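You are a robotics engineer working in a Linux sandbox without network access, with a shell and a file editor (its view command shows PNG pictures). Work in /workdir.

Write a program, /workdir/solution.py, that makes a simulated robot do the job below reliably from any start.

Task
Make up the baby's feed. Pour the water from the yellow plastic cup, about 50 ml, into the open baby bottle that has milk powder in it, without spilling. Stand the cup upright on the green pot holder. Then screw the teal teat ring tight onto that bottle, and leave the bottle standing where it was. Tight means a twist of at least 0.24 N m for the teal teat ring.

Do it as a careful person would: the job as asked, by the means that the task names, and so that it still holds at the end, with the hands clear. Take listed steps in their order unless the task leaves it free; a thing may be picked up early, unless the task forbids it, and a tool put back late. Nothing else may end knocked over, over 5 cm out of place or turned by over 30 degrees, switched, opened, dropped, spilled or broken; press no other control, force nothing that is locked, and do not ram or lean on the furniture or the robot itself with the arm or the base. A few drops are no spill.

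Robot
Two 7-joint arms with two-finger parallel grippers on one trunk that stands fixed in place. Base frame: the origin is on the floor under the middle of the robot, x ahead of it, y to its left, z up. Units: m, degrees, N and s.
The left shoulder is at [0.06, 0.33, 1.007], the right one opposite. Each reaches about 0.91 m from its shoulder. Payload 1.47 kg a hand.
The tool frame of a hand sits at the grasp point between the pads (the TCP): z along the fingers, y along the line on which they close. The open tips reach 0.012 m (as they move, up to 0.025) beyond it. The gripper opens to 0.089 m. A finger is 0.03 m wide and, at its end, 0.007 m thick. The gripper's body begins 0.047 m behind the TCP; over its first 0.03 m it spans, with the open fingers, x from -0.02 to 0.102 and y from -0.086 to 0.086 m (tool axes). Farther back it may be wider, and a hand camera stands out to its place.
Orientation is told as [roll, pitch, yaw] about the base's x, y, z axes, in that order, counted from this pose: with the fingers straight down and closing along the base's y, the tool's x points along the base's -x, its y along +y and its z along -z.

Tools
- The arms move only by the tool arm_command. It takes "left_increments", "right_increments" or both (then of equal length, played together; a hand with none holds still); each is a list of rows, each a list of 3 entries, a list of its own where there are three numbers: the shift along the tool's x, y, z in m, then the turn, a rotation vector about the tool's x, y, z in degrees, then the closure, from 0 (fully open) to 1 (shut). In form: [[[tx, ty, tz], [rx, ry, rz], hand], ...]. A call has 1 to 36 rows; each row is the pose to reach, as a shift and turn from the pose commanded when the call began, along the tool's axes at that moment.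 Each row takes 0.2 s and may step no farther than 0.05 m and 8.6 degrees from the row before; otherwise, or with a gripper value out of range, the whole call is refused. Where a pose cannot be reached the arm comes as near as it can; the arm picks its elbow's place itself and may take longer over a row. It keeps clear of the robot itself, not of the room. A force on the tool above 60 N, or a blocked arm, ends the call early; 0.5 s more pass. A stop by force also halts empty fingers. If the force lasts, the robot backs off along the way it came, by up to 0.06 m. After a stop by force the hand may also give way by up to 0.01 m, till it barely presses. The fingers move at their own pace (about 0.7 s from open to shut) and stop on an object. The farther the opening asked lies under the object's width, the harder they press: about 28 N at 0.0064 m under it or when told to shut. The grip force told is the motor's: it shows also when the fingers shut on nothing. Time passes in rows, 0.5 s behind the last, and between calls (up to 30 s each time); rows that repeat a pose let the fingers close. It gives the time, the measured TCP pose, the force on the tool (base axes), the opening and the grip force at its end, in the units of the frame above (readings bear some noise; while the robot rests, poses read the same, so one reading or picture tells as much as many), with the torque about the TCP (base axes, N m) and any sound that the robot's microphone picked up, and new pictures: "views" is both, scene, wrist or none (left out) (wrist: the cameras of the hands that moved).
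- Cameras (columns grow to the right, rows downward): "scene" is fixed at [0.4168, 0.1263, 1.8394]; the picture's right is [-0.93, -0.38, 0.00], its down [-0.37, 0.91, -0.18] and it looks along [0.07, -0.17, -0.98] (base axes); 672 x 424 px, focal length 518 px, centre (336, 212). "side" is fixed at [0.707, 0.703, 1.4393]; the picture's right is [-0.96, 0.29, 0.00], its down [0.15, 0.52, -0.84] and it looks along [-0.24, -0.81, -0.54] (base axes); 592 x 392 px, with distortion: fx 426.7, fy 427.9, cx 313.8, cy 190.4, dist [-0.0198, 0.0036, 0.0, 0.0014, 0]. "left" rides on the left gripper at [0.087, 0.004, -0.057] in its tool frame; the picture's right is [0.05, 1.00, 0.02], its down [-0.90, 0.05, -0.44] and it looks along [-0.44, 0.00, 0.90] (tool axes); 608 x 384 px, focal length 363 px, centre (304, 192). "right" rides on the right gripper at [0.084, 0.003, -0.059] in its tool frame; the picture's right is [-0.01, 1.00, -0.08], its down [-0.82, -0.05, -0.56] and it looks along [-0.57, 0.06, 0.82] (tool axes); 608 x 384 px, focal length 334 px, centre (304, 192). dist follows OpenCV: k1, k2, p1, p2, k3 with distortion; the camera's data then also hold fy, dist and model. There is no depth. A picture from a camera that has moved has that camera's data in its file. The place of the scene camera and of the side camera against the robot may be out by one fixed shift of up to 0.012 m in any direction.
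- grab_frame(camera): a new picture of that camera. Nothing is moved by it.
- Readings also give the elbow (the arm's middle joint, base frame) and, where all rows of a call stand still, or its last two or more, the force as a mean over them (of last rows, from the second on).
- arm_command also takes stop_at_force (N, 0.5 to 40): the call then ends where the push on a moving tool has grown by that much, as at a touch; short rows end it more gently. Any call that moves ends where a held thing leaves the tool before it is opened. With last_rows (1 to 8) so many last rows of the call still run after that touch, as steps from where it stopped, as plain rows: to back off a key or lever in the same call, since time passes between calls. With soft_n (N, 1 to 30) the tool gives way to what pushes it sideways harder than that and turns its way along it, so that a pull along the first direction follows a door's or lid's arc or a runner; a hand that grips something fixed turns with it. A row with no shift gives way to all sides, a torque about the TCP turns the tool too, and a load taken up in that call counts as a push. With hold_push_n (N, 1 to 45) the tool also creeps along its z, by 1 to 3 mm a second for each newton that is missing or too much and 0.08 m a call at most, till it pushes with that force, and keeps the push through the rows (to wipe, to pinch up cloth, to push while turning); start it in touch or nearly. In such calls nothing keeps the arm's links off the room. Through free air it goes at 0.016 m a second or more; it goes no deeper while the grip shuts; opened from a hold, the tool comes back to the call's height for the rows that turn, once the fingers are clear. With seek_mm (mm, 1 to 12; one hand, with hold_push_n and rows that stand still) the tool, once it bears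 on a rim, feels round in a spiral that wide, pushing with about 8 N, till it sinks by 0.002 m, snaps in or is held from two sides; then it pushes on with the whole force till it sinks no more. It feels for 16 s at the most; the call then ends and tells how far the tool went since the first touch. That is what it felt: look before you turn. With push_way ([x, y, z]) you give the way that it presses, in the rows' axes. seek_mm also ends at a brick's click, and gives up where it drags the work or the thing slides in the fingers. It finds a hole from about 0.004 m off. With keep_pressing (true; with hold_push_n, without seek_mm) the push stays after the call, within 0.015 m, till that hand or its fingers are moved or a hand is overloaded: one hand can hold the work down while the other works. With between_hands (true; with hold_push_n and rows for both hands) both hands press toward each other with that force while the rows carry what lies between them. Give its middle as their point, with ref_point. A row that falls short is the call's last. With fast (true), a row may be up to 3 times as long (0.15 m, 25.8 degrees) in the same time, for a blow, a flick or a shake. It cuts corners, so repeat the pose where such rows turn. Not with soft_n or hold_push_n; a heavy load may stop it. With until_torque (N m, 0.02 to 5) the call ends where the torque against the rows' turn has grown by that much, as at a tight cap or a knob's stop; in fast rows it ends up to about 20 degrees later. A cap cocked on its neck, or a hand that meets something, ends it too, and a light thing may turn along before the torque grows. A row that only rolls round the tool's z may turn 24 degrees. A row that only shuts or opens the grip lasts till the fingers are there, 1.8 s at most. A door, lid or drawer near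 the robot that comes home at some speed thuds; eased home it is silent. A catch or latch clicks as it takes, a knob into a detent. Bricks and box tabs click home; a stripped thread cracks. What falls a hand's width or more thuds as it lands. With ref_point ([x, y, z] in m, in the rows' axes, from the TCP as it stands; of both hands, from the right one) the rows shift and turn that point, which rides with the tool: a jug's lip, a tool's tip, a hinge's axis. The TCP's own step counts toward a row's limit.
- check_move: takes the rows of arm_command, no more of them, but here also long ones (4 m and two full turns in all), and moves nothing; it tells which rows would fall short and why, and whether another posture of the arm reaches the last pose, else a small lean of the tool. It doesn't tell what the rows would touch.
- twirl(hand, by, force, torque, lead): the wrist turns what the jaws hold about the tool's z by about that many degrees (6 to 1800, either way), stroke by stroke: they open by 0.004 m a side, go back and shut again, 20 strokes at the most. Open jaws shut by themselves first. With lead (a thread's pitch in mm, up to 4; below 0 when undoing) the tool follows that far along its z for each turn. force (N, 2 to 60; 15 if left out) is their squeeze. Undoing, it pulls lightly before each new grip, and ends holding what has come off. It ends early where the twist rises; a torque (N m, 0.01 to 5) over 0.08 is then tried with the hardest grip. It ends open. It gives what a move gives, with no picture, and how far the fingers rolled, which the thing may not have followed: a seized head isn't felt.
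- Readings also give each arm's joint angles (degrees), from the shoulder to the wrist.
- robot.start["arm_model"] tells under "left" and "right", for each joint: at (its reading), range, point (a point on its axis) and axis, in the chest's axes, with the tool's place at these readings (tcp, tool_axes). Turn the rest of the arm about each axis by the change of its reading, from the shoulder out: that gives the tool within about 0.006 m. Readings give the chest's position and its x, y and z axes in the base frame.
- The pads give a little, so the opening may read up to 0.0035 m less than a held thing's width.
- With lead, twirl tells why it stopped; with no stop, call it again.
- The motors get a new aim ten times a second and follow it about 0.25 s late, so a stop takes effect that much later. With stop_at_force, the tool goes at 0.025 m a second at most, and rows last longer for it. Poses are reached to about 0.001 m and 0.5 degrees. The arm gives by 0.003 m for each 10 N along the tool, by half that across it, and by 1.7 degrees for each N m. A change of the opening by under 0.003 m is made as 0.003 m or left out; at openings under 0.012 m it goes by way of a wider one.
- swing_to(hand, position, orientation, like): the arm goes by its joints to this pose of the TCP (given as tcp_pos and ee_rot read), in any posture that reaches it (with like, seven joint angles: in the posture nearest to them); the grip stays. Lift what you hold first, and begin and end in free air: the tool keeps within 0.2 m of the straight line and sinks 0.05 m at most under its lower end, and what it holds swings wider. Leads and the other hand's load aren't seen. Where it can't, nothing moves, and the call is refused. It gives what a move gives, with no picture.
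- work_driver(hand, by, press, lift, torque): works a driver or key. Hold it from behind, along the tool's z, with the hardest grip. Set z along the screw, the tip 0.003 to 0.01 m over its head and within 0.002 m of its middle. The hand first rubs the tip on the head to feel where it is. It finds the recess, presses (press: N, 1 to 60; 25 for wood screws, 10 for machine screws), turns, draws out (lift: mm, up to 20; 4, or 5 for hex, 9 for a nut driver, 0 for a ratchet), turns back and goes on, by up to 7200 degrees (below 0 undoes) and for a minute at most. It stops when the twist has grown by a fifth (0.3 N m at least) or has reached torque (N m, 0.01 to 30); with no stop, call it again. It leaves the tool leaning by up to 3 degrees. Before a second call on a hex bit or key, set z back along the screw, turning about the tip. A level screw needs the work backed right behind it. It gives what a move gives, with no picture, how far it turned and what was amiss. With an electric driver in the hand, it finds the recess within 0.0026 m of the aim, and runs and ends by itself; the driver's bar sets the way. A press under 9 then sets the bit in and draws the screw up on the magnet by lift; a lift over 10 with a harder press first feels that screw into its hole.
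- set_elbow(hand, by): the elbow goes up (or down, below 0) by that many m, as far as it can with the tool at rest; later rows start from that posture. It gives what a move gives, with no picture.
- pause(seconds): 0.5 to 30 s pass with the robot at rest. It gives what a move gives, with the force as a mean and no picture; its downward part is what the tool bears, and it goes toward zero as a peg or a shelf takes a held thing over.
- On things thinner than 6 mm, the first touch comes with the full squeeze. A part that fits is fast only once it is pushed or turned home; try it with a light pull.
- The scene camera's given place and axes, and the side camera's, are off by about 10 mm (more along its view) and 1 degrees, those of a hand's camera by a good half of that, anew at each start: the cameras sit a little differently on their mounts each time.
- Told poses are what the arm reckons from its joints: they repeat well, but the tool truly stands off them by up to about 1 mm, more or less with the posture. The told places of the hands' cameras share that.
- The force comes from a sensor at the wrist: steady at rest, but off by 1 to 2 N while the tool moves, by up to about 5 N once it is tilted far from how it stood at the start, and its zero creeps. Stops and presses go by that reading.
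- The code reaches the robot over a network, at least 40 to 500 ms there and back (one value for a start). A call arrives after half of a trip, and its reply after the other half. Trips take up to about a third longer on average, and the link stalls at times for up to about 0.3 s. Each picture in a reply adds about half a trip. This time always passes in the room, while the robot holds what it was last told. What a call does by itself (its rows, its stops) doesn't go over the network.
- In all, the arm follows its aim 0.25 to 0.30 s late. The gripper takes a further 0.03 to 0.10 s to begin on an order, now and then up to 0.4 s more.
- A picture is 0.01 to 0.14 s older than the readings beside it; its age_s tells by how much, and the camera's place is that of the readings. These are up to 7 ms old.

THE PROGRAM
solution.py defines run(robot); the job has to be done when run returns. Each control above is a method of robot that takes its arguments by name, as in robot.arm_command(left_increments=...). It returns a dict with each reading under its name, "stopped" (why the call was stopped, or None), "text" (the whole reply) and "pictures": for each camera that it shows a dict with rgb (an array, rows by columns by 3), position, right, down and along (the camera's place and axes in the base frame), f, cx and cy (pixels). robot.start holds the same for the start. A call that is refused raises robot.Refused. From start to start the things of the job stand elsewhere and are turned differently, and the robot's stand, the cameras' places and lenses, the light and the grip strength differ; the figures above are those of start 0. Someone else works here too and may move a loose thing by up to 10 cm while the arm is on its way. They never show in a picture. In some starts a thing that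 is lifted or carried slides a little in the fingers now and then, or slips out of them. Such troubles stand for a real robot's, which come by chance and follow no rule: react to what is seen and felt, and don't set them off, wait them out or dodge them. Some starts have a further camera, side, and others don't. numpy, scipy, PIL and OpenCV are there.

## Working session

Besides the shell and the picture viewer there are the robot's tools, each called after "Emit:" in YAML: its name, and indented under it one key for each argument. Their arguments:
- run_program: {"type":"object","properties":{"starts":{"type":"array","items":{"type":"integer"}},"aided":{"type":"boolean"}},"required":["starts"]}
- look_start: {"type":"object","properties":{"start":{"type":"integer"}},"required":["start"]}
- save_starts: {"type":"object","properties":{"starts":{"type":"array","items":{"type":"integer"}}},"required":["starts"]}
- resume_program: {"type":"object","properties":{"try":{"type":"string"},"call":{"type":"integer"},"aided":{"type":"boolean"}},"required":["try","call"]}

Start 0 reads:
time_s: 0.0
left_tcp_pos: [0.3605, 0.1534, 1.2506]
left_ee_rot: [0.0, -0.1, 0.0]
left_force: [0.0, 0.0, 0.0]
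left_ft_torque: [0.0, 0.0, 0.0]
left_grip_width: 0.0887
left_grasp_force: 0.0
left_joint angles: [78.1, -18.4, -33.6, 83.3, -10.9, 111.8, -138.2]
left_elbow: [0.078, 0.3859, 1.2989]
right_tcp_pos: [0.3327, -0.2073, 1.1769]
right_ee_rot: [0.0, 0.0, -0.1]
right_force: [0.0, 0.0, 0.0]
right_ft_torque: [0.0, 0.0, 0.0]
right_grip_width: 0.0887
right_grasp_force: 0.0
right_joint angles: [67.0, -35.1, -25.3, 109.0, -14.6, 103.0, -137.4]
right_elbow: [0.0299, -0.458, 1.2739]
chest position: [-0.0, 0.0001, 1.007]
chest axes: [[1.0, -0.0004, 0.0], [0.0004, 1.0, 0.0], [0.0, 0.0, 1.0]]
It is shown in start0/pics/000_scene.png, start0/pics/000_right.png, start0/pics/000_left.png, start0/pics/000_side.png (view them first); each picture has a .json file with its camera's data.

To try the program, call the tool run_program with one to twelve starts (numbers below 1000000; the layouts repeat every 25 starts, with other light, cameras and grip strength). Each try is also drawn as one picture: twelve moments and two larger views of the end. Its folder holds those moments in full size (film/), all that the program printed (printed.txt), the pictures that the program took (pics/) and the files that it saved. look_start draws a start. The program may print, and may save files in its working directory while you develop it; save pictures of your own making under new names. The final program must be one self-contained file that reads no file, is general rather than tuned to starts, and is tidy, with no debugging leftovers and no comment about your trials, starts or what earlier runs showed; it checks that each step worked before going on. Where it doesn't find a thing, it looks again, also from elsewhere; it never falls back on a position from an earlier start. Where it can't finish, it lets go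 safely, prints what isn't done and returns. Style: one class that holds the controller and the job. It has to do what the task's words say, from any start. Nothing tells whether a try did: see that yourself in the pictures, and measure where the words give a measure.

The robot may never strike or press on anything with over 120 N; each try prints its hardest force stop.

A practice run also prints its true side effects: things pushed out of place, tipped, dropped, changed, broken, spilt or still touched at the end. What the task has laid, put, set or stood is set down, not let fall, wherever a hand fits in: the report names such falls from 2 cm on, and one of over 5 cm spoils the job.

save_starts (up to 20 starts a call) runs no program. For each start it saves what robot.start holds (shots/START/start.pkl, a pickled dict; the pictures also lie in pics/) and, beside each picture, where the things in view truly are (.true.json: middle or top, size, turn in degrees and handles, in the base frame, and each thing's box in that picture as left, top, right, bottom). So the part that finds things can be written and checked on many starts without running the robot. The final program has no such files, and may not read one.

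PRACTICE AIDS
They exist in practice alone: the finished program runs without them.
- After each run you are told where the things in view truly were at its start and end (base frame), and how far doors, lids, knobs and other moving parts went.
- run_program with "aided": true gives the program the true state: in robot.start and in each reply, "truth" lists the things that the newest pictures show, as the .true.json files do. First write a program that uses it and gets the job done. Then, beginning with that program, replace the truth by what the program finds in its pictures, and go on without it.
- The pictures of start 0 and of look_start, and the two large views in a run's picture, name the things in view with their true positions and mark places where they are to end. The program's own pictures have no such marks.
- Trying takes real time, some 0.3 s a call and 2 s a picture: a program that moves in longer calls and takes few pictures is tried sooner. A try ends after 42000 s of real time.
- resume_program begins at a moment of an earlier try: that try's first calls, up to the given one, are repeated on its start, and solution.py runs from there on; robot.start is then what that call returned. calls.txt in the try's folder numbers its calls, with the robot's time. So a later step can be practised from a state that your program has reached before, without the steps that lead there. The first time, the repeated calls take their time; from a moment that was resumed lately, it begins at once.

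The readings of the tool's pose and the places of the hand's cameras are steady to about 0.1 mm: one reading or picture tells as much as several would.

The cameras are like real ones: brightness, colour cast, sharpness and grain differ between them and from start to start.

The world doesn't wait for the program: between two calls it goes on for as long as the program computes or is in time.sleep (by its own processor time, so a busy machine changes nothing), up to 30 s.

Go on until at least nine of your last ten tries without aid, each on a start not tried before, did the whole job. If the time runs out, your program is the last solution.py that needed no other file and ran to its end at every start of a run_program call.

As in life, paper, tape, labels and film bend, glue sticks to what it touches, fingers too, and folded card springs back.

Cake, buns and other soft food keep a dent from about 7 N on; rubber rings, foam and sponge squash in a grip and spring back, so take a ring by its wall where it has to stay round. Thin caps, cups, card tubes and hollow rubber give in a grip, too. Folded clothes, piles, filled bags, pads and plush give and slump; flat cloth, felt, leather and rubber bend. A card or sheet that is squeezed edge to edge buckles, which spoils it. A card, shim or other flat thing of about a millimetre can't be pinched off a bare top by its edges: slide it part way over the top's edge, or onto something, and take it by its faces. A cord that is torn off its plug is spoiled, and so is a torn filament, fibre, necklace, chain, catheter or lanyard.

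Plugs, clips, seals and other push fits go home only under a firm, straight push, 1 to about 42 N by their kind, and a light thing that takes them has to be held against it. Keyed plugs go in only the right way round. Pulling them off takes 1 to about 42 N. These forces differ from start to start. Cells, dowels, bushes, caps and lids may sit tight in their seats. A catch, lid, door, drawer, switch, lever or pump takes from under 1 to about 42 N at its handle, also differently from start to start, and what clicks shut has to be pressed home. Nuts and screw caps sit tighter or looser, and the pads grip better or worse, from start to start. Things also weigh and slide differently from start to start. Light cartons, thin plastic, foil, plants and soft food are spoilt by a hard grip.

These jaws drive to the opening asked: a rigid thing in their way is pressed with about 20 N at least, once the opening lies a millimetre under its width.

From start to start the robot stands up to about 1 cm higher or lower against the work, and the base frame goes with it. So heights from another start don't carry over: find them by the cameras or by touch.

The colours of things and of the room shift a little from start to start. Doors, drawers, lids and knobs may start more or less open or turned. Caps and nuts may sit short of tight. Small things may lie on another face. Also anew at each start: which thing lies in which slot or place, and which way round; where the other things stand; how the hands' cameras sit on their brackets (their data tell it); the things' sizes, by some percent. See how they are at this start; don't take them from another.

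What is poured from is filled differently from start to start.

```bash
cd /workdir && ls -laR . | head -50 && cat start0/pics/*.json && nproc && free -g && python3 -c "import numpy, scipy, cv2, PIL; print(numpy.__version__, scipy.__version__, cv2.__version__, PIL.__version__)"
```

```text
.:
total 16
drwxr-xr-x  4 agent agent 4096 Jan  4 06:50 .
drwxr-xr-x 22 root  root  4096 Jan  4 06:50 ..
drwxr-xr-x  2 agent agent 4096 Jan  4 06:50 pics
drwxr-xr-x  3 agent agent 4096 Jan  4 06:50 start0

./pics:
total 8
drwxr-xr-x 2 agent agent 4096 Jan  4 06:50 .
drwxr-xr-x 4 agent agent 4096 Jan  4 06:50 ..

./start0:
total 12
drwxr-xr-x 3 agent agent 4096 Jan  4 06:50 .
drwxr-xr-x 4 agent agent 4096 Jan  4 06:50 ..
drwxr-xr-x 2 agent agent 4096 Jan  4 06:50 pics

./start0/pics:
total 1356
drwxr-xr-x 2 agent agent   4096 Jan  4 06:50 .
drwxr-xr-x 3 agent agent   4096 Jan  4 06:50 ..
-rw-r--r-- 1 agent agent    199 Jan  1  1970 000_left.json
-rw-r--r-- 1 agent agent 316069 Jan  1  1970 000_left.png
-rw-r--r-- 1 agent agent    198 Jan  1  1970 000_right.json
-rw-r--r-- 1 agent agent 300692 Jan  1  1970 000_right.png
-rw-r--r-- 1 agent agent    197 Jan  1  1970 000_scene.json
-rw-r--r-- 1 agent agent 427561 Jan  1  1970 000_scene.png
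-rw-r--r-- 1 agent agent    270 Jan  1  1970 000_side.json
-rw-r--r-- 1 agent agent 307245 Jan  1  1970 000_side.png
{"position": [0.2739, 0.1571, 1.3066], "right": [-0.0489, 0.9986, -0.0203], "down": [0.8956, 0.0528, 0.4418], "along": [0.4422, 0.0035, -0.8969], "f": 363.1, "cx": 304.0, "cy": 192.0, "age_s": 0.022}{"position": [0.2483, -0.2041, 1.2364], "right": [0.0086, 0.9964, 0.0843], "down": [0.8243, -0.0547, 0.5635], "along": [0.566, 0.0646, -0.8218], "f": 333.9, "cx": 304.0, "cy": 192.0, "age_s": 0.045}{"position": [0.4168, 0.1263, 1.8394], "right": [-0.9268, -0.3756, 0.0], "down": [-0.3696, 0.9119, -0.1783], "along": [0.067, -0.1653, -0.984], "f": 518.4, "cx": 336.0, "cy": 212.0, "age_s": 0.044}{"position": [0.707, 0.703, 1.4393], "right": [-0.9584, 0.2853, 0.0], "down": [0.1546, 0.5194, -0.8404], "along": [-0.2398, -0.8055, -0.542], "f": 426.7, "cx": 313.8, "cy": 190.4, "fy": 427.9, "dist": [-0.0198, 0.0036, 0.0, 0.0014, 0], "model": "radial", "age_s": 0.023}2
               total        used        free      shared  buff/cache   available
Mem:               3           0           3           0           0           3
Swap:              0           0           0
2.3.5 1.16.1 4.12.0 12.3.0
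```

View /workdir/start0/pics/000_scene.png

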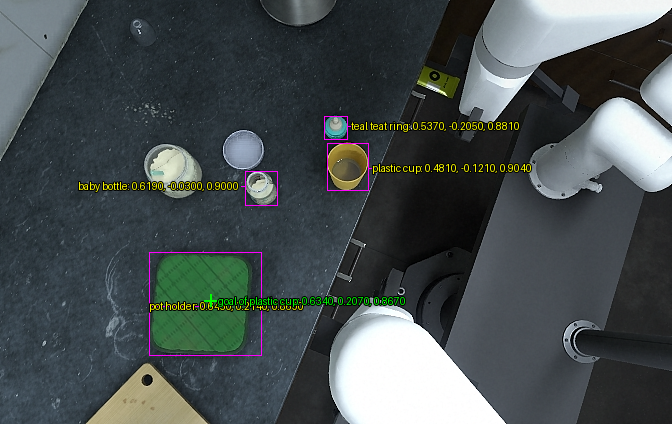

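View /workdir/start0/pics/000_right.png

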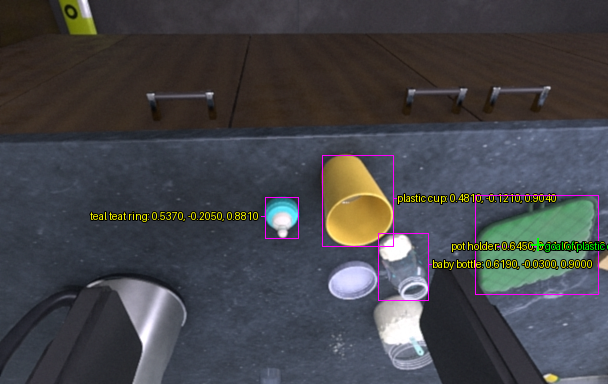

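View /workdir/start0/pics/000_left.png

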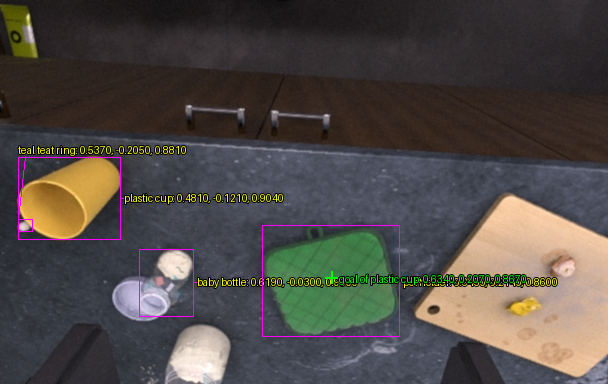

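View /workdir/start0/pics/000_side.png

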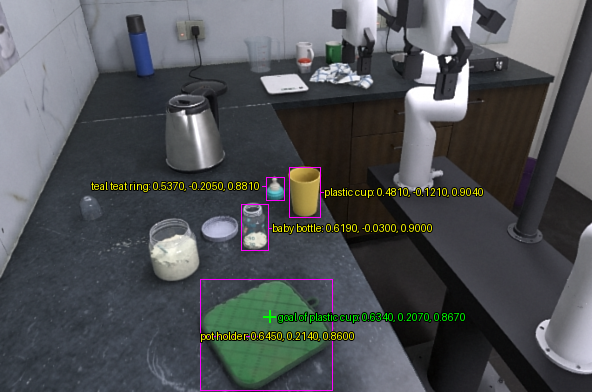

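Emit:
save_starts:
  starts: [0,1,2,3,4,5,6,7,8,9,10,11,12,13,14,15,16,17,18,19]

```text
shots/0: start.pkl, pics/000_scene.true.json, pics/000_right.true.json, pics/000_left.true.json, pics/000_side.true.json
shots/1: start.pkl, pics/000_scene.true.json, pics/000_right.true.json, pics/000_left.true.json, pics/000_side.true.json
shots/2: start.pkl, pics/000_scene.true.json, pics/000_right.true.json, pics/000_left.true.json, pics/000_side.true.json
shots/3: start.pkl, pics/000_scene.true.json, pics/000_right.true.json, pics/000_left.true.json, pics/000_side.true.json
shots/4: start.pkl, pics/000_scene.true.json, pics/000_right.true.json, pics/000_left.true.json, pics/000_side.true.json
shots/5: start.pkl, pics/000_scene.true.json, pics/000_right.true.json, pics/000_left.true.json, pics/000_side.true.json
shots/6: start.pkl, pics/000_scene.true.json, pics/000_right.true.json, pics/000_left.true.json, pics/000_side.true.json
shots/7: start.pkl, pics/000_scene.true.json, pics/000_right.true.json, pics/000_left.true.json, pics/000_side.true.json
shots/8: start.pkl, pics/000_scene.true.json, pics/000_right.true.json, pics/000_left.true.json, pics/000_side.true.json
shots/9: start.pkl, pics/000_scene.true.json, pics/000_right.true.json, pics/000_left.true.json, pics/000_side.true.json
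shots/10: start.pkl, pics/000_scene.true.json, pics/000_right.true.json, pics/000_left.true.json, pics/000_side.true.json
shots/11: start.pkl, pics/000_scene.true.json, pics/000_right.true.json, pics/000_left.true.json, pics/000_side.true.json
shots/12: start.pkl, pics/000_scene.true.json, pics/000_right.true.json, pics/000_left.true.json, pics/000_side.true.json
shots/13: start.pkl, pics/000_scene.true.json, pics/000_right.true.json, pics/000_left.true.json, pics/000_side.true.json
shots/14: start.pkl, pics/000_scene.true.json, pics/000_right.true.json, pics/000_left.true.json, pics/000_side.true.json
shots/15: start.pkl, pics/000_scene.true.json, pics/000_right.true.json, pics/000_left.true.json, pics/000_side.true.json
shots/16: start.pkl, pics/000_scene.true.json, pics/000_right.true.json, pics/000_left.true.json, pics/000_side.true.json
shots/17: start.pkl, pics/000_scene.true.json, pics/000_right.true.json, pics/000_left.true.json, pics/000_side.true.json
shots/18: start.pkl, pics/000_scene.true.json, pics/000_right.true.json, pics/000_left.true.json, pics/000_side.true.json
shots/19: start.pkl, pics/000_scene.true.json, pics/000_right.true.json, pics/000_left.true.json, pics/000_side.true.json
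```

```bash
cd /workdir && ls -R shots/0; cat shots/0/pics/000_scene.true.json; echo; cat shots/0/pics/000_side.true.json; python3 -c "
import pickle, numpy as np
d=pickle.load(open('shots/0/start.pkl','rb'))
for k,v in d.items():
    if k=='pictures':
        for c,p in v.items(): print(c,{a:(b if a!='rgb' else b.shape) for a,b in p.items()})
    else: print(k,':',v)
"
```

```text
shots/0:
pics
start.pkl

shots/0/pics:
000_left.json
000_left.png
000_left.true.json
000_right.json
000_right.png
000_right.true.json
000_scene.json
000_scene.png
000_scene.true.json
000_side.json
000_side.png
000_side.true.json
{"time_s": 0.0, "things": [{"name": "plastic cup", "centre": [0.481, -0.121, 0.904], "size": [0.074, 0.072, 0.1], "yaw": 179.0, "tilt": 0, "foot_top_z": [0.854, 0.954], "box": [327, 143, 368, 190]}, {"name": "baby bottle", "centre": [0.619, -0.03, 0.9], "size": [0.053, 0.053, 0.092], "yaw": 118.0, "tilt": 0, "foot_top_z": [0.854, 0.946], "box": [245, 171, 277, 205]}, {"name": "pot holder", "centre": [0.645, 0.214, 0.86], "size": [0.179, 0.198, 0.012], "yaw": 109.0, "tilt": 0, "foot_top_z": [0.853, 0.866], "box": [149, 252, 261, 355]}, {"name": "teal teat ring", "centre": [0.537, -0.205, 0.881], "size": [0.046, 0.046, 0.054], "yaw": -100.0, "tilt": 0, "foot_top_z": [0.854, 0.908], "box": [324, 116, 347, 139]}]}
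{"time_s": 0.0, "things": [{"name": "plastic cup", "centre": [0.481, -0.121, 0.904], "size": [0.074, 0.072, 0.1], "yaw": 179.0, "tilt": 0, "foot_top_z": [0.854, 0.954], "box": [289, 167, 320, 217]}, {"name": "baby bottle", "centre": [0.619, -0.03, 0.9], "size": [0.053, 0.053, 0.092], "yaw": 118.0, "tilt": 0, "foot_top_z": [0.854, 0.946], "box": [241, 204, 268, 250]}, {"name": "pot holder", "centre": [0.645, 0.214, 0.86], "size": [0.179, 0.198, 0.012], "yaw": 109.0, "tilt": 0, "foot_top_z": [0.853, 0.866], "box": [200, 279, 332, 390]}, {"name": "teal teat ring", "centre": [0.537, -0.205, 0.881], "size": [0.046, 0.046, 0.054], "yaw": -100.0, "tilt": 0, "foot_top_z": [0.854, 0.908], "box": [266, 177, 284, 200]}]}stopped : None
text : time_s: 0.0
left_tcp_pos: [0.3605, 0.1534, 1.2506]
left_ee_rot: [0.0, -0.1, 0.0]
left_force: [0.0, 0.0, 0.0]
left_ft_torque: [0.0, 0.0, 0.0]
left_grip_width: 0.0887
left_grasp_force: 0.0
left_joint angles: [78.1, -18.4, -33.6, 83.3, -10.9, 111.8, -138.2]
left_elbow: [0.078, 0.3859, 1.2989]
right_tcp_pos: [0.3327, -0.2073, 1.1769]
right_ee_rot: [0.0, 0.0, -0.1]
right_force: [0.0, 0.0, 0.0]
right_ft_torque: [0.0, 0.0, 0.0]
right_grip_width: 0.0887
right_grasp_force: 0.0
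right_joint angles: [67.0, -35.1, -25.3, 109.0, -14.6, 103.0, -137.4]
right_elbow: [0.0299, -0.458, 1.2739]
chest position: [-0.0, 0.0001, 1.007]
chest axes: [[1.0, -0.0004, 0.0], [0.0004, 1.0, 0.0], [0.0, 0.0, 1.0]]
time_s : 0.0
left_tcp_pos : [0.3605, 0.1534, 1.2506]
left_ee_rot : [0.0, -0.1, 0.0]
left_force : [0.0, 0.0, 0.0]
left_ft_torque : [0.0, 0.0, 0.0]
left_grip_width : 0.0887
left_grasp_force : 0.0
left_joint angles : [78.1, -18.4, -33.6, 83.3, -10.9, 111.8, -138.2]
left_elbow : [0.078, 0.3859, 1.2989]
right_tcp_pos : [0.3327, -0.2073, 1.1769]
right_ee_rot : [0.0, 0.0, -0.1]
right_force : [0.0, 0.0, 0.0]
right_ft_torque : [0.0, 0.0, 0.0]
right_grip_width : 0.0887
right_grasp_force : 0.0
right_joint angles : [67.0, -35.1, -25.3, 109.0, -14.6, 103.0, -137.4]
right_elbow : [0.0299, -0.458, 1.2739]
chest position : [-0.0, 0.0001, 1.007]
chest axes : [[1.0, -0.0004, 0.0], [0.0004, 1.0, 0.0], [0.0, 0.0, 1.0]]
scene {'position': array([0.4168, 0.1263, 1.8394]), 'right': array([-0.9268, -0.3756,  0.    ]), 'down': array([-0.3696,  0.9119, -0.1783]), 'along': array([ 0.067 , -0.1653, -0.984 ]), 'f': 518.4, 'cx': 336.0, 'cy': 212.0, 'age_s': 0.044, 'rgb': (424, 672, 3)}
right {'position': array([ 0.2483, -0.2041,  1.2364]), 'right': array([0.0086, 0.9964, 0.0843]), 'down': array([ 0.8243, -0.0547,  0.5635]), 'along': array([ 0.566 ,  0.0646, -0.8218]), 'f': 333.9, 'cx': 304.0, 'cy': 192.0, 'age_s': 0.045, 'rgb': (384, 608, 3)}
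left {'position': array([0.2739, 0.1571, 1.3066]), 'right': array([-0.0489,  0.9986, -0.0203]), 'down': array([0.8956, 0.0528, 0.4418]), 'along': array([ 0.4422,  0.0035, -0.8969]), 'f': 363.1, 'cx': 304.0, 'cy': 192.0, 'age_s': 0.022, 'rgb': (384, 608, 3)}
side {'position': array([0.707 , 0.703 , 1.4393]), 'right': array([-0.9584,  0.2853,  0.    ]), 'down': array([ 0.1546,  0.5194, -0.8404]), 'along': array([-0.2398, -0.8055, -0.542 ]), 'f': 426.7, 'cx': 313.8, 'cy': 190.4, 'fy': 427.9, 'dist': array([-0.0198,  0.0036,  0.    ,  0.0014,  0.    ]), 'model': 'radial', 'age_s': 0.023, 'rgb': (392, 592, 3)}
arm_model : {'left': {'at': [78.12, -18.42, -33.64, 83.25, -10.91, 111.82, -138.24], 'range': [[-175.0, 175.0], [-116.0, 118.0], [-175.0, 175.0], [-3.0, 181.0], [-175.0, 175.0], [-95.0, 178.0], [-175.0, 175.0]], 'point': [[0.06, 0.33, 0.0], [0.06, 0.33, 0.0], [0.0409, 0.4206, 0.278], [0.0779, 0.386, 0.2918], [0.3036, 0.2041, 0.4901], [0.3036, 0.2041, 0.4901], [0.3604, 0.1535, 0.3932]], 'axis': [[0.0, 0.0, -1.0], [0.9786, 0.2059, 0.0], [0.0651, -0.3093, -0.9487], [0.7065, 0.6857, -0.1751], [-0.6922, 0.618, -0.3728], [0.6659, 0.7461, 0.0005], [-0.0012, 0.0004, 1.0]], 'slides': [False, False, False, False, False, False, False], 'tcp': [0.3606, 0.1534, 0.2434], 'tool_axes': [[-1.0, -0.0001, -0.0012], [-0.0001, 1.0, -0.0004], [0.0012, -0.0004, -1.0]]}, 'right': {'at': [67.04, -35.11, -25.31, 109.04, -14.65, 103.0, -137.42], 'range': [[-175.0, 175.0], [-116.0, 118.0], [-175.0, 175.0], [-3.0, 181.0], [-175.0, 175.0], [-95.0, 178.0], [-175.0, 175.0]], 'point': [[0.06, -0.33, 0.0], [0.06, -0.33, 0.0], [-0.0057, -0.4852, 0.2397], [0.0301, -0.4582, 0.267], [0.2768, -0.2583, 0.417], [0.2768, -0.2583, 0.417], [0.3328, -0.207, 0.3199]], 'axis': [[0.0, 0.0, 1.0], [-0.9208, 0.3901, 0.0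], [-0.2244, -0.5295, 0.8181], [-0.6959, 0.6747, 0.2459], [0.718, 0.6588, 0.2246], [-0.676, 0.7369, -0.0006], [0.0001, -0.0007, -1.0]], 'slides': [False, False, False, False, False, False, False], 'tcp': [0.3328, -0.2071, 0.1701], 'tool_axes': [[-1.0, 0.0009, -0.0001], [0.0009, 1.0, -0.0007], [0.0001, -0.0007, -1.0]]}}
```

Emit:
save_starts:
  starts: [20,21,22,23,24,25,26,27,28,29,30,31,32,33,34,35,36,37,38,39]

```text
shots/20: start.pkl, pics/000_scene.true.json, pics/000_right.true.json, pics/000_left.true.json, pics/000_side.true.json
shots/21: start.pkl, pics/000_scene.true.json, pics/000_right.true.json, pics/000_left.true.json, pics/000_side.true.json
shots/22: start.pkl, pics/000_scene.true.json, pics/000_right.true.json, pics/000_left.true.json, pics/000_side.true.json
shots/23: start.pkl, pics/000_scene.true.json, pics/000_right.true.json, pics/000_left.true.json, pics/000_side.true.json
shots/24: start.pkl, pics/000_scene.true.json, pics/000_right.true.json, pics/000_left.true.json, pics/000_side.true.json
shots/25: start.pkl, pics/000_scene.true.json, pics/000_right.true.json, pics/000_left.true.json, pics/000_side.true.json
shots/26: start.pkl, pics/000_scene.true.json, pics/000_right.true.json, pics/000_left.true.json, pics/000_side.true.json
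shots/27: start.pkl, pics/000_scene.true.json, pics/000_right.true.json, pics/000_left.true.json, pics/000_side.true.json
shots/28: start.pkl, pics/000_scene.true.json, pics/000_right.true.json, pics/000_left.true.json, pics/000_side.true.json
shots/29: start.pkl, pics/000_scene.true.json, pics/000_right.true.json, pics/000_left.true.json, pics/000_side.true.json
shots/30: start.pkl, pics/000_scene.true.json, pics/000_right.true.json, pics/000_left.true.json, pics/000_side.true.json
shots/31: start.pkl, pics/000_scene.true.json, pics/000_right.true.json, pics/000_left.true.json, pics/000_side.true.json
shots/32: start.pkl, pics/000_scene.true.json, pics/000_right.true.json, pics/000_left.true.json, pics/000_side.true.json
shots/33: start.pkl, pics/000_scene.true.json, pics/000_right.true.json, pics/000_left.true.json, pics/000_side.true.json
shots/34: start.pkl, pics/000_scene.true.json, pics/000_right.true.json, pics/000_left.true.json, pics/000_side.true.json
shots/35: start.pkl, pics/000_scene.true.json, pics/000_right.true.json, pics/000_left.true.json, pics/000_side.true.json
shots/36: start.pkl, pics/000_scene.true.json, pics/000_right.true.json, pics/000_left.true.json, pics/000_side.true.json
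shots/37: start.pkl, pics/000_scene.true.json, pics/000_right.true.json, pics/000_left.true.json, pics/000_side.true.json
shots/38: start.pkl, pics/000_scene.true.json, pics/000_right.true.json, pics/000_left.true.json, pics/000_side.true.json
shots/39: start.pkl, pics/000_scene.true.json, pics/000_right.true.json, pics/000_left.true.json, pics/000_side.true.json
```

```bash
cd /workdir && mkdir -p dev && cat > dev/tab.py <<'E'
import json,glob,pickle,os
for s in range(40):
    T={}
    for f in glob.glob(f'shots/{s}/pics/*.true.json'):
        for t in json.load(open(f))['things']:
            T.setdefault(t['name'],t).setdefault('cams',[]).append(os.path.basename(f)[4:6])
    d=pickle.load(open(f'shots/{s}/start.pkl','rb'))
    print(s,list(d['pictures']),d['left_tcp_pos'],d['right_tcp_pos'],d['pictures']['scene']['position'],d['chest position'])
    for n,t in sorted(T.items()): print('    ',n,t['centre'],t['size'],t['yaw'],t['tilt'],t['foot_top_z'],t['cams'])
E
python3 dev/tab.py
```

```text
0 ['scene', 'right', 'left', 'side'] [0.3605, 0.1534, 1.2506] [0.3327, -0.2073, 1.1769] [0.4168 0.1263 1.8394] [-0.0, 0.0001, 1.007]
     baby bottle [0.619, -0.03, 0.9] [0.053, 0.053, 0.092] 118.0 0 [0.854, 0.946] ['si', 'sc', 'ri', 'le']
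     plastic cup [0.481, -0.121, 0.904] [0.074, 0.072, 0.1] 179.0 0 [0.854, 0.954] ['si', 'sc', 'ri', 'le']
     pot holder [0.645, 0.214, 0.86] [0.179, 0.198, 0.012] 109.0 0 [0.853, 0.866] ['si', 'sc', 'ri', 'le']
     teal teat ring [0.537, -0.205, 0.881] [0.046, 0.046, 0.054] -100.0 0 [0.854, 0.908] ['si', 'sc', 'ri', 'le']
1 ['scene', 'right', 'left', 'side'] [0.319, 0.0299, 1.1496] [0.307, -0.2427, 1.2724] [ 0.3607 -0.0065  1.8705] [0.0001, 0.0001, 1.007]
     baby bottle [0.609, -0.259, 0.892] [0.053, 0.053, 0.092] -86.0 0 [0.846, 0.938] ['si', 'sc', 'ri', 'le']
     jar lid [0.607, -0.084, 0.853] [0.082, 0.082, 0.014] -142.0 180 [0.846, 0.86] ['si', 'sc', 'ri', 'le']Traceback (most recent call last):
  File "/workdir/dev/tab.py", line 9, in <module>
    for n,t in sorted(T.items()): print('    ',n,t['centre'],t['size'],t['yaw'],t['tilt'],t['foot_top_z'],t['cams'])
                                                             ~^^^^^^^^
KeyError: 'size'
```

```bash
cd /workdir && cat shots/1/pics/000_scene.true.json; echo; cat > dev/tab.py <<'E'
import json,glob,pickle,os
for s in range(40):
    T={}
    for f in glob.glob(f'shots/{s}/pics/*.true.json'):
        for t in json.load(open(f))['things']:
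            T.setdefault(t['name'],t).setdefault('cams',[]).append(os.path.basename(f)[4:6])
    d=pickle.load(open(f'shots/{s}/start.pkl','rb'))
    print(s,len(d['pictures']),d['left_tcp_pos'],d['right_tcp_pos'],d['pictures']['scene']['position'], [n for n in T if n not in('baby bottle','plastic cup','pot holder','teal teat ring')])
    print('    ',' | '.join(f"{n[:4]} {T[n]['centre'][:2]} {[int(x*1000) for x in T[n]['size']]}" for n in ('baby bottle','plastic cup','pot holder','teal teat ring') if n in T), T['baby bottle']['foot_top_z'])
E
python3 dev/tab.py
```

```text
{"time_s": 0.0, "things": [{"name": "plastic cup", "centre": [0.415, 0.072, 0.896], "size": [0.074, 0.072, 0.1], "yaw": -10.0, "tilt": 0, "foot_top_z": [0.846, 0.946], "box": [255, 295, 303, 344]}, {"name": "baby bottle", "centre": [0.609, -0.259, 0.892], "size": [0.053, 0.053, 0.092], "yaw": -86.0, "tilt": 0, "foot_top_z": [0.846, 0.938], "box": [433, 153, 470, 193]}, {"name": "pot holder", "centre": [0.67, 0.179, 0.852], "size": [0.181, 0.2, 0.012], "yaw": -155.0, "tilt": 0, "foot_top_z": [0.845, 0.859], "box": [136, 127, 266, 254]}, {"name": "kettle switch", "centre": [0.581, -0.389, 1.035], "handles": [[0.572, -0.386, 1.034]], "moves": "turns", "axis": [-0.29, -0.96, 0.0], "pivot": [0.596, -0.393, 1.039], "now": 0.0, "shut_open": [0.0, 12.0], "box": [553, 136, 566, 157]}, {"name": "jar lid", "centre": [0.607, -0.084, 0.853], "size": [0.082, 0.082, 0.014], "yaw": -142.0, "tilt": 180, "foot_top_z": [0.846, 0.86], "box": [329, 174, 375, 220]}, {"name": "teal teat ring", "centre": [0.545, -0.203, 0.873], "size": [0.046, 0.046, 0.054], "yaw": -115.0, "tilt": 0, "foot_top_z": [0.846, 0.9], "box": [412, 204, 438, 231]}]}
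0 4 [0.3605, 0.1534, 1.2506] [0.3327, -0.2073, 1.1769] [0.4168 0.1263 1.8394] []
     baby [0.619, -0.03] [53, 53, 92] | plas [0.481, -0.121] [74, 72, 100] | pot  [0.645, 0.214] [179, 198, 12] | teal [0.537, -0.205] [46, 46, 54] [0.854, 0.946]
1 4 [0.319, 0.0299, 1.1496] [0.307, -0.2427, 1.2724] [ 0.3607 -0.0065  1.8705] ['kettle switch', 'jar lid']
     baby [0.609, -0.259] [53, 53, 92] | plas [0.415, 0.072] [74, 72, 100] | pot  [0.67, 0.179] [181, 200, 12] | teal [0.545, -0.203] [46, 46, 54] [0.846, 0.938]
2 4 [0.319, 0.0317, 1.1558] [0.3017, -0.2498, 1.2142] [0.6771 0.0031 1.8826] ['kettle switch']
     baby [0.707, -0.244] [53, 53, 92] | plas [0.573, -0.164] [74, 72, 100] | pot  [0.515, 0.212] [177, 196, 12] [0.853, 0.945]
3 4 [0.3064, 0.0937, 1.2667] [0.3404, -0.1923, 1.2651] [ 0.7419 -0.1631  1.8372] []
     baby [0.561, -0.134] [53, 53, 92] | plas [0.498, -0.25] [74, 72, 100] | pot  [0.704, 0.227] [176, 194, 12] [0.85, 0.942]
4 4 [0.3791, 0.1004, 1.1734] [0.3042, -0.2467, 1.2698] [0.58   0.0722 1.9134] ['milk powder jar', 'measuring scoop', 'jar lid']
     baby [0.786, -0.171] [53, 53, 92] | plas [0.432, -0.246] [74, 72, 100] | pot  [0.821, 0.161] [170, 188, 11] [0.845, 0.937]
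5 4 [0.3801, 0.0932, 1.2001] [0.347, -0.1811, 1.2595] [ 0.5421 -0.098   1.8369] []
     baby [0.52, -0.152] [53, 53, 92] | plas [0.568, -0.031] [74, 72, 100] | pot  [0.568, 0.297] [171, 190, 11] [0.85, 0.942]
6 4 [0.2615, 0.3814, 1.2657] [0.317, 0.0476, 1.1554] [0.3633 0.597  1.8895] []
     baby [0.715, 0.515] [53, 53, 92] | plas [0.458, 0.343] [74, 72, 100] | pot  [0.275, 0.536] [181, 201, 12] [0.853, 0.945]
7 4 [0.3679, 0.1349, 1.1979] [0.3522, -0.1714, 1.2274] [0.7109 0.2742 1.8196] ['kettle lid']
     baby [0.515, -0.113] [53, 53, 92] | plas [0.58, 0.092] [74, 72, 100] | pot  [0.653, 0.254] [170, 188, 11] | teal [0.519, -0.199] [46, 46, 54] [0.847, 0.939]
8 4 [0.3179, 0.0344, 1.1548] [0.3497, -0.3552, 1.2266] [ 0.6942 -0.1925  1.823 ] ['kettle switch']
     baby [0.47, -0.292] [53, 53, 92] | plas [0.453, -0.073] [74, 72, 100] | pot  [0.588, 0.126] [182, 201, 12] | teal [0.567, -0.307] [46, 46, 54] [0.852, 0.944]
9 4 [0.2878, 0.1412, 1.2574] [0.3472, -0.1814, 1.239] [0.6689 0.0869 1.9015] ['kettle switch']
     baby [0.812, -0.097] [53, 53, 92] | plas [0.519, 0.064] [74, 72, 100] | pot  [0.792, 0.264] [175, 194, 12] [0.859, 0.951]
10 4 [0.3483, 0.1791, 1.2432] [0.3513, -0.1733, 1.1866] [0.8652 0.3326 1.8434] []
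     baby [0.885, -0.032] [53, 53, 92] | plas [0.612, -0.03] [74, 72, 100] | pot  [0.804, 0.276] [181, 200, 12] | teal [0.619, -0.198] [46, 46, 54] [0.851, 0.943]
11 4 [0.3694, 0.1305, 1.1723] [0.3164, -0.2306, 1.2154] [0.5952 0.2257 1.8181] []
     baby [0.574, -0.157] [53, 53, 92] | plas [0.496, -0.015] [74, 72, 100] | pot  [0.635, 0.223] [181, 201, 12] [0.84, 0.932]
12 4 [0.3126, 0.0691, 1.2321] [0.3367, -0.2001, 1.2258] [0.6467 0.2639 1.82  ] []
     baby [0.471, -0.149] [53, 53, 92] | plas [0.582, 0.034] [74, 72, 100] | pot  [0.645, 0.228] [175, 193, 12] | teal [0.498, -0.219] [46, 46, 54] [0.841, 0.933]
13 4 [0.3789, 0.0999, 1.1874] [0.3209, -0.2251, 1.2701] [0.5801 0.0903 1.848 ] ['jar lid']
     baby [0.491, -0.05] [53, 53, 92] | plas [0.446, -0.17] [74, 72, 100] | pot  [0.428, 0.235] [181, 200, 12] [0.854, 0.946]
14 4 [0.3566, 0.1625, 1.2634] [0.3485, -0.1783, 1.2292] [0.6575 0.3031 1.9139] ['kettle lid', 'jar lid']
     baby [0.815, -0.042] [53, 53, 92] | plas [0.416, 0.033] [74, 72, 100] | pot  [0.607, 0.288] [180, 199, 12] | teal [0.441, -0.2] [46, 46, 54] [0.853, 0.945]
15 4 [0.3568, 0.1618, 1.2302] [0.3056, -0.0956, 1.258] [0.8584 0.0694 1.8534] ['kettle switch']
     baby [0.821, 0.093] [53, 53, 92] | plas [0.575, -0.001] [74, 72, 100] | pot  [0.496, 0.326] [168, 186, 11] [0.851, 0.943]
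16 4 [0.3773, 0.107, 1.1874] [0.3421, -0.1915, 1.1804] [0.516  0.0472 1.8286] []
     baby [0.536, -0.178] [53, 53, 92] | plas [0.474, 0.034] [74, 72, 100] | pot  [0.517, 0.228] [182, 201, 12] | teal [0.622, -0.165] [46, 46, 54] [0.842, 0.934]
17 4 [0.3558, 0.1623, 1.1825] [0.3506, -0.1748, 1.1776] [0.425  0.0272 1.9546] []
     baby [0.914, -0.152] [53, 53, 92] | plas [0.51, 0.127] [74, 72, 100] | pot  [0.727, 0.338] [169, 187, 11] | teal [0.651, -0.166] [46, 46, 54] [0.846, 0.938]
18 4 [0.3188, -0.0327, 1.1448] [0.2558, -0.3857, 1.2658] [ 0.7421 -0.2525  1.8811] ['kettle switch', 'kettle lid']
     baby [0.711, -0.562] [53, 53, 92] | plas [0.487, -0.32] [74, 72, 100] | pot  [0.608, -0.127] [178, 197, 12] | teal [0.321, -0.524] [46, 46, 54] [0.842, 0.934]
19 4 [0.375, 0.1136, 1.2372] [0.2849, -0.1466, 1.2805] [0.5913 0.0818 1.902 ] []
     baby [0.784, -0.174] [53, 53, 92] | plas [0.442, -0.063] [74, 72, 100] | pot  [0.457, 0.183] [176, 195, 12] [0.854, 0.946]
20 4 [0.3181, 0.0366, 1.1541] [0.3183, -0.2288, 1.2145] [ 0.585  -0.0665  1.8712] []
     baby [0.51, -0.175] [53, 53, 92] | plas [0.725, -0.2] [74, 72, 100] | pot  [0.504, 0.141] [173, 191, 11] [0.851, 0.943]
21 4 [0.3202, 0.0075, 1.1961] [0.3042, -0.2469, 1.1999] [0.6716 0.3097 1.8365] []
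     baby [0.497, -0.286] [53, 53, 92] | plas [0.566, -0.104] [74, 72, 100] | pot  [0.722, 0.218] [179, 199, 12] | teal [0.589, -0.309] [46, 46, 54] [0.852, 0.944]
22 4 [0.3133, 0.0674, 1.2731] [0.3178, -0.2279, 1.2043] [0.5773 0.0356 1.8866] ['kettle switch']
     baby [0.693, -0.249] [53, 53, 92] | plas [0.475, -0.078] [74, 72, 100] | pot  [0.439, 0.144] [175, 194, 12] | teal [0.508, -0.176] [46, 46, 54] [0.845, 0.937]
23 4 [0.3097, 0.0814, 1.2439] [0.3323, -0.2059, 1.2819] [0.5253 0.0574 1.82  ] []
     baby [0.484, -0.186] [53, 53, 92] | plas [0.436, -0.04] [74, 72, 100] | pot  [0.54, 0.164] [179, 198, 12] [0.86, 0.952]
24 4 [0.3243, 0.441, 1.2115] [0.3157, 0.0539, 1.2237] [0.3948 0.4839 1.8727] ['milk powder jar', 'jar lid']
     baby [0.716, 0.464] [53, 53, 92] | plas [0.429, 0.319] [74, 72, 100] | pot  [0.354, 0.531] [175, 193, 12] [0.854, 0.946]
25 4 [0.3675, 0.1364, 1.2247] [0.3555, -0.1621, 1.1888] [0.4577 0.2751 1.8133] []
     baby [0.619, -0.03] [53, 53, 92] | plas [0.481, -0.121] [74, 72, 100] | pot  [0.645, 0.214] [179, 198, 12] | teal [0.537, -0.205] [46, 46, 54] [0.854, 0.946]
26 4 [0.3096, 0.0819, 1.2385] [0.3236, -0.2196, 1.193] [ 0.343  -0.0985  1.8592] ['kettle switch', 'kettle lid']
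     baby [0.609, -0.259] [53, 53, 92] | plas [0.415, 0.072] [74, 72, 100] | pot  [0.67, 0.179] [181, 200, 12] | teal [0.545, -0.203] [46, 46, 54] [0.846, 0.938]
27 4 [0.3186, 0.0331, 1.1557] [0.3353, -0.2019, 1.1856] [0.6072 0.2497 1.8625] ['kettle switch']
     baby [0.707, -0.244] [53, 53, 92] | plas [0.573, -0.164] [74, 72, 100] | pot  [0.515, 0.212] [177, 196, 12] | teal [0.598, -0.252] [46, 46, 54] [0.853, 0.945]
28 4 [0.3845, 0.0748, 1.217] [0.3421, -0.1893, 1.1748] [0.6912 0.2667 1.8325] ['kettle switch']
     baby [0.561, -0.134] [53, 53, 92] | plas [0.498, -0.25] [74, 72, 100] | pot  [0.704, 0.227] [176, 194, 12] | teal [0.644, -0.219] [46, 46, 54] [0.85, 0.942]
29 4 [0.381, 0.0919, 1.2175] [0.3149, -0.2323, 1.1783] [0.7878 0.0515 1.8835] []
     baby [0.786, -0.171] [53, 53, 92] | plas [0.432, -0.246] [74, 72, 100] | pot  [0.821, 0.161] [170, 188, 11] | teal [0.569, -0.246] [46, 46, 54] [0.845, 0.937]
30 4 [0.3705, 0.1265, 1.2214] [0.3519, -0.1718, 1.2076] [ 0.6234 -0.029   1.8402] []
     baby [0.52, -0.152] [53, 53, 92] | plas [0.568, -0.031] [74, 72, 100] | pot  [0.568, 0.297] [171, 190, 11] | teal [0.59, -0.189] [46, 46, 54] [0.85, 0.942]
31 4 [0.3371, 0.3803, 1.1773] [0.3185, 0.0404, 1.1559] [0.491  0.5213 1.9037] ['milk powder jar', 'measuring scoop', 'jar lid']
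     baby [0.716, 0.515] [53, 53, 92] | plas [0.458, 0.343] [74, 72, 100] | pot  [0.276, 0.535] [181, 201, 12] | teal [0.632, 0.254] [46, 46, 54] [0.853, 0.945]
32 4 [0.3084, 0.0857, 1.2724] [0.3608, -0.1528, 1.2494] [0.6577 0.2003 1.8473] ['kettle lid']
     baby [0.515, -0.113] [53, 53, 92] | plas [0.58, 0.092] [74, 72, 100] | pot  [0.653, 0.254] [170, 188, 11] | teal [0.519, -0.199] [46, 46, 54] [0.847, 0.939]
33 4 [0.3882, 0.0541, 1.2463] [0.2818, -0.2717, 1.2708] [ 0.7197 -0.1161  1.8026] []
     baby [0.47, -0.292] [53, 53, 92] | plas [0.453, -0.073] [74, 72, 100] | pot  [0.588, 0.126] [182, 201, 12] [0.852, 0.944]
34 4 [0.3609, 0.1514, 1.1943] [0.3536, -0.1678, 1.2528] [0.73   0.3413 1.853 ] ['kettle switch', 'milk powder jar']
     baby [0.812, -0.097] [53, 53, 92] | plas [0.519, 0.064] [74, 72, 100] | pot  [0.792, 0.264] [175, 194, 12] [0.859, 0.951]
35 4 [0.3732, 0.119, 1.2017] [0.2947, -0.1254, 1.2646] [0.7235 0.1515 1.9193] []
     baby [0.885, -0.032] [53, 53, 92] | plas [0.612, -0.03] [74, 72, 100] | pot  [0.804, 0.276] [181, 200, 12] [0.851, 0.943]
36 4 [0.3149, 0.0589, 1.2401] [0.3315, -0.2079, 1.1711] [0.6277 0.2677 1.8008] []
     baby [0.574, -0.157] [53, 53, 92] | plas [0.496, -0.015] [74, 72, 100] | pot  [0.635, 0.223] [181, 201, 12] | teal [0.61, -0.257] [46, 46, 54] [0.84, 0.932]
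37 4 [0.3144, 0.0607, 1.2554] [0.3515, -0.1717, 1.1854] [0.7048 0.2671 1.8044] []
     baby [0.471, -0.149] [53, 53, 92] | plas [0.582, 0.034] [74, 72, 100] | pot  [0.645, 0.228] [175, 193, 12] | teal [0.498, -0.219] [46, 46, 54] [0.841, 0.933]
38 4 [0.3733, 0.1184, 1.2296] [0.3215, -0.2239, 1.2518] [0.459  0.1544 1.8642] []
     baby [0.491, -0.05] [53, 53, 92] | plas [0.446, -0.17] [74, 72, 100] | pot  [0.428, 0.235] [181, 200, 12] | teal [0.555, -0.26] [46, 46, 54] [0.854, 0.946]
39 4 [0.3545, 0.1674, 1.2493] [0.3673, -0.1359, 1.2487] [ 0.5214 -0.03    1.9412] ['jar lid', 'kettle lid', 'milk powder jar']
     baby [0.815, -0.042] [53, 53, 92] | plas [0.416, 0.033] [74, 72, 100] | pot  [0.607, 0.288] [180, 199, 12] | teal [0.441, -0.2] [46, 46, 54] [0.853, 0.945]
```

```bash
cd /workdir && cat > dev/mont.py <<'E'
import sys,cv2,numpy as np,pickle
def mont(ims,cols,w=None):
    h=max(i.shape[0] for i in ims); W=max(i.shape[1] for i in ims)
    rows=(len(ims)+cols-1)//cols
    M=np.zeros((rows*h,cols*W,3),np.uint8)
    for k,i in enumerate(ims):
        M[k//cols*h:k//cols*h+i.shape[0],k%cols*W:k%cols*W+i.shape[1]]=i
    if w: M=cv2.resize(M,(w,int(M.shape[0]*w/M.shape[1])),interpolation=cv2.INTER_AREA)
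    return M
if __name__=='__main__':
    cam=sys.argv[1]; ss=[int(s) for s in sys.argv[2].split(',')]
    ims=[]
    for s in ss:
        d=pickle.load(open(f'shots/{s}/start.pkl','rb'))
        i=d['pictures'][cam]['rgb'][:,:,::-1].copy()
        cv2.putText(i,str(s),(5,25),0,0.9,(0,255,255),2); ims.append(i)
    cv2.imwrite(sys.argv[3],mont(ims,3,1800))
E
python3 dev/mont.py scene 1,2,3,4,6,10,17,18,20 dev/m1.png; python3 dev/mont.py side 1,2,3,4,6,10,17,18,20 dev/m2.png
```

```text
(no output)
```

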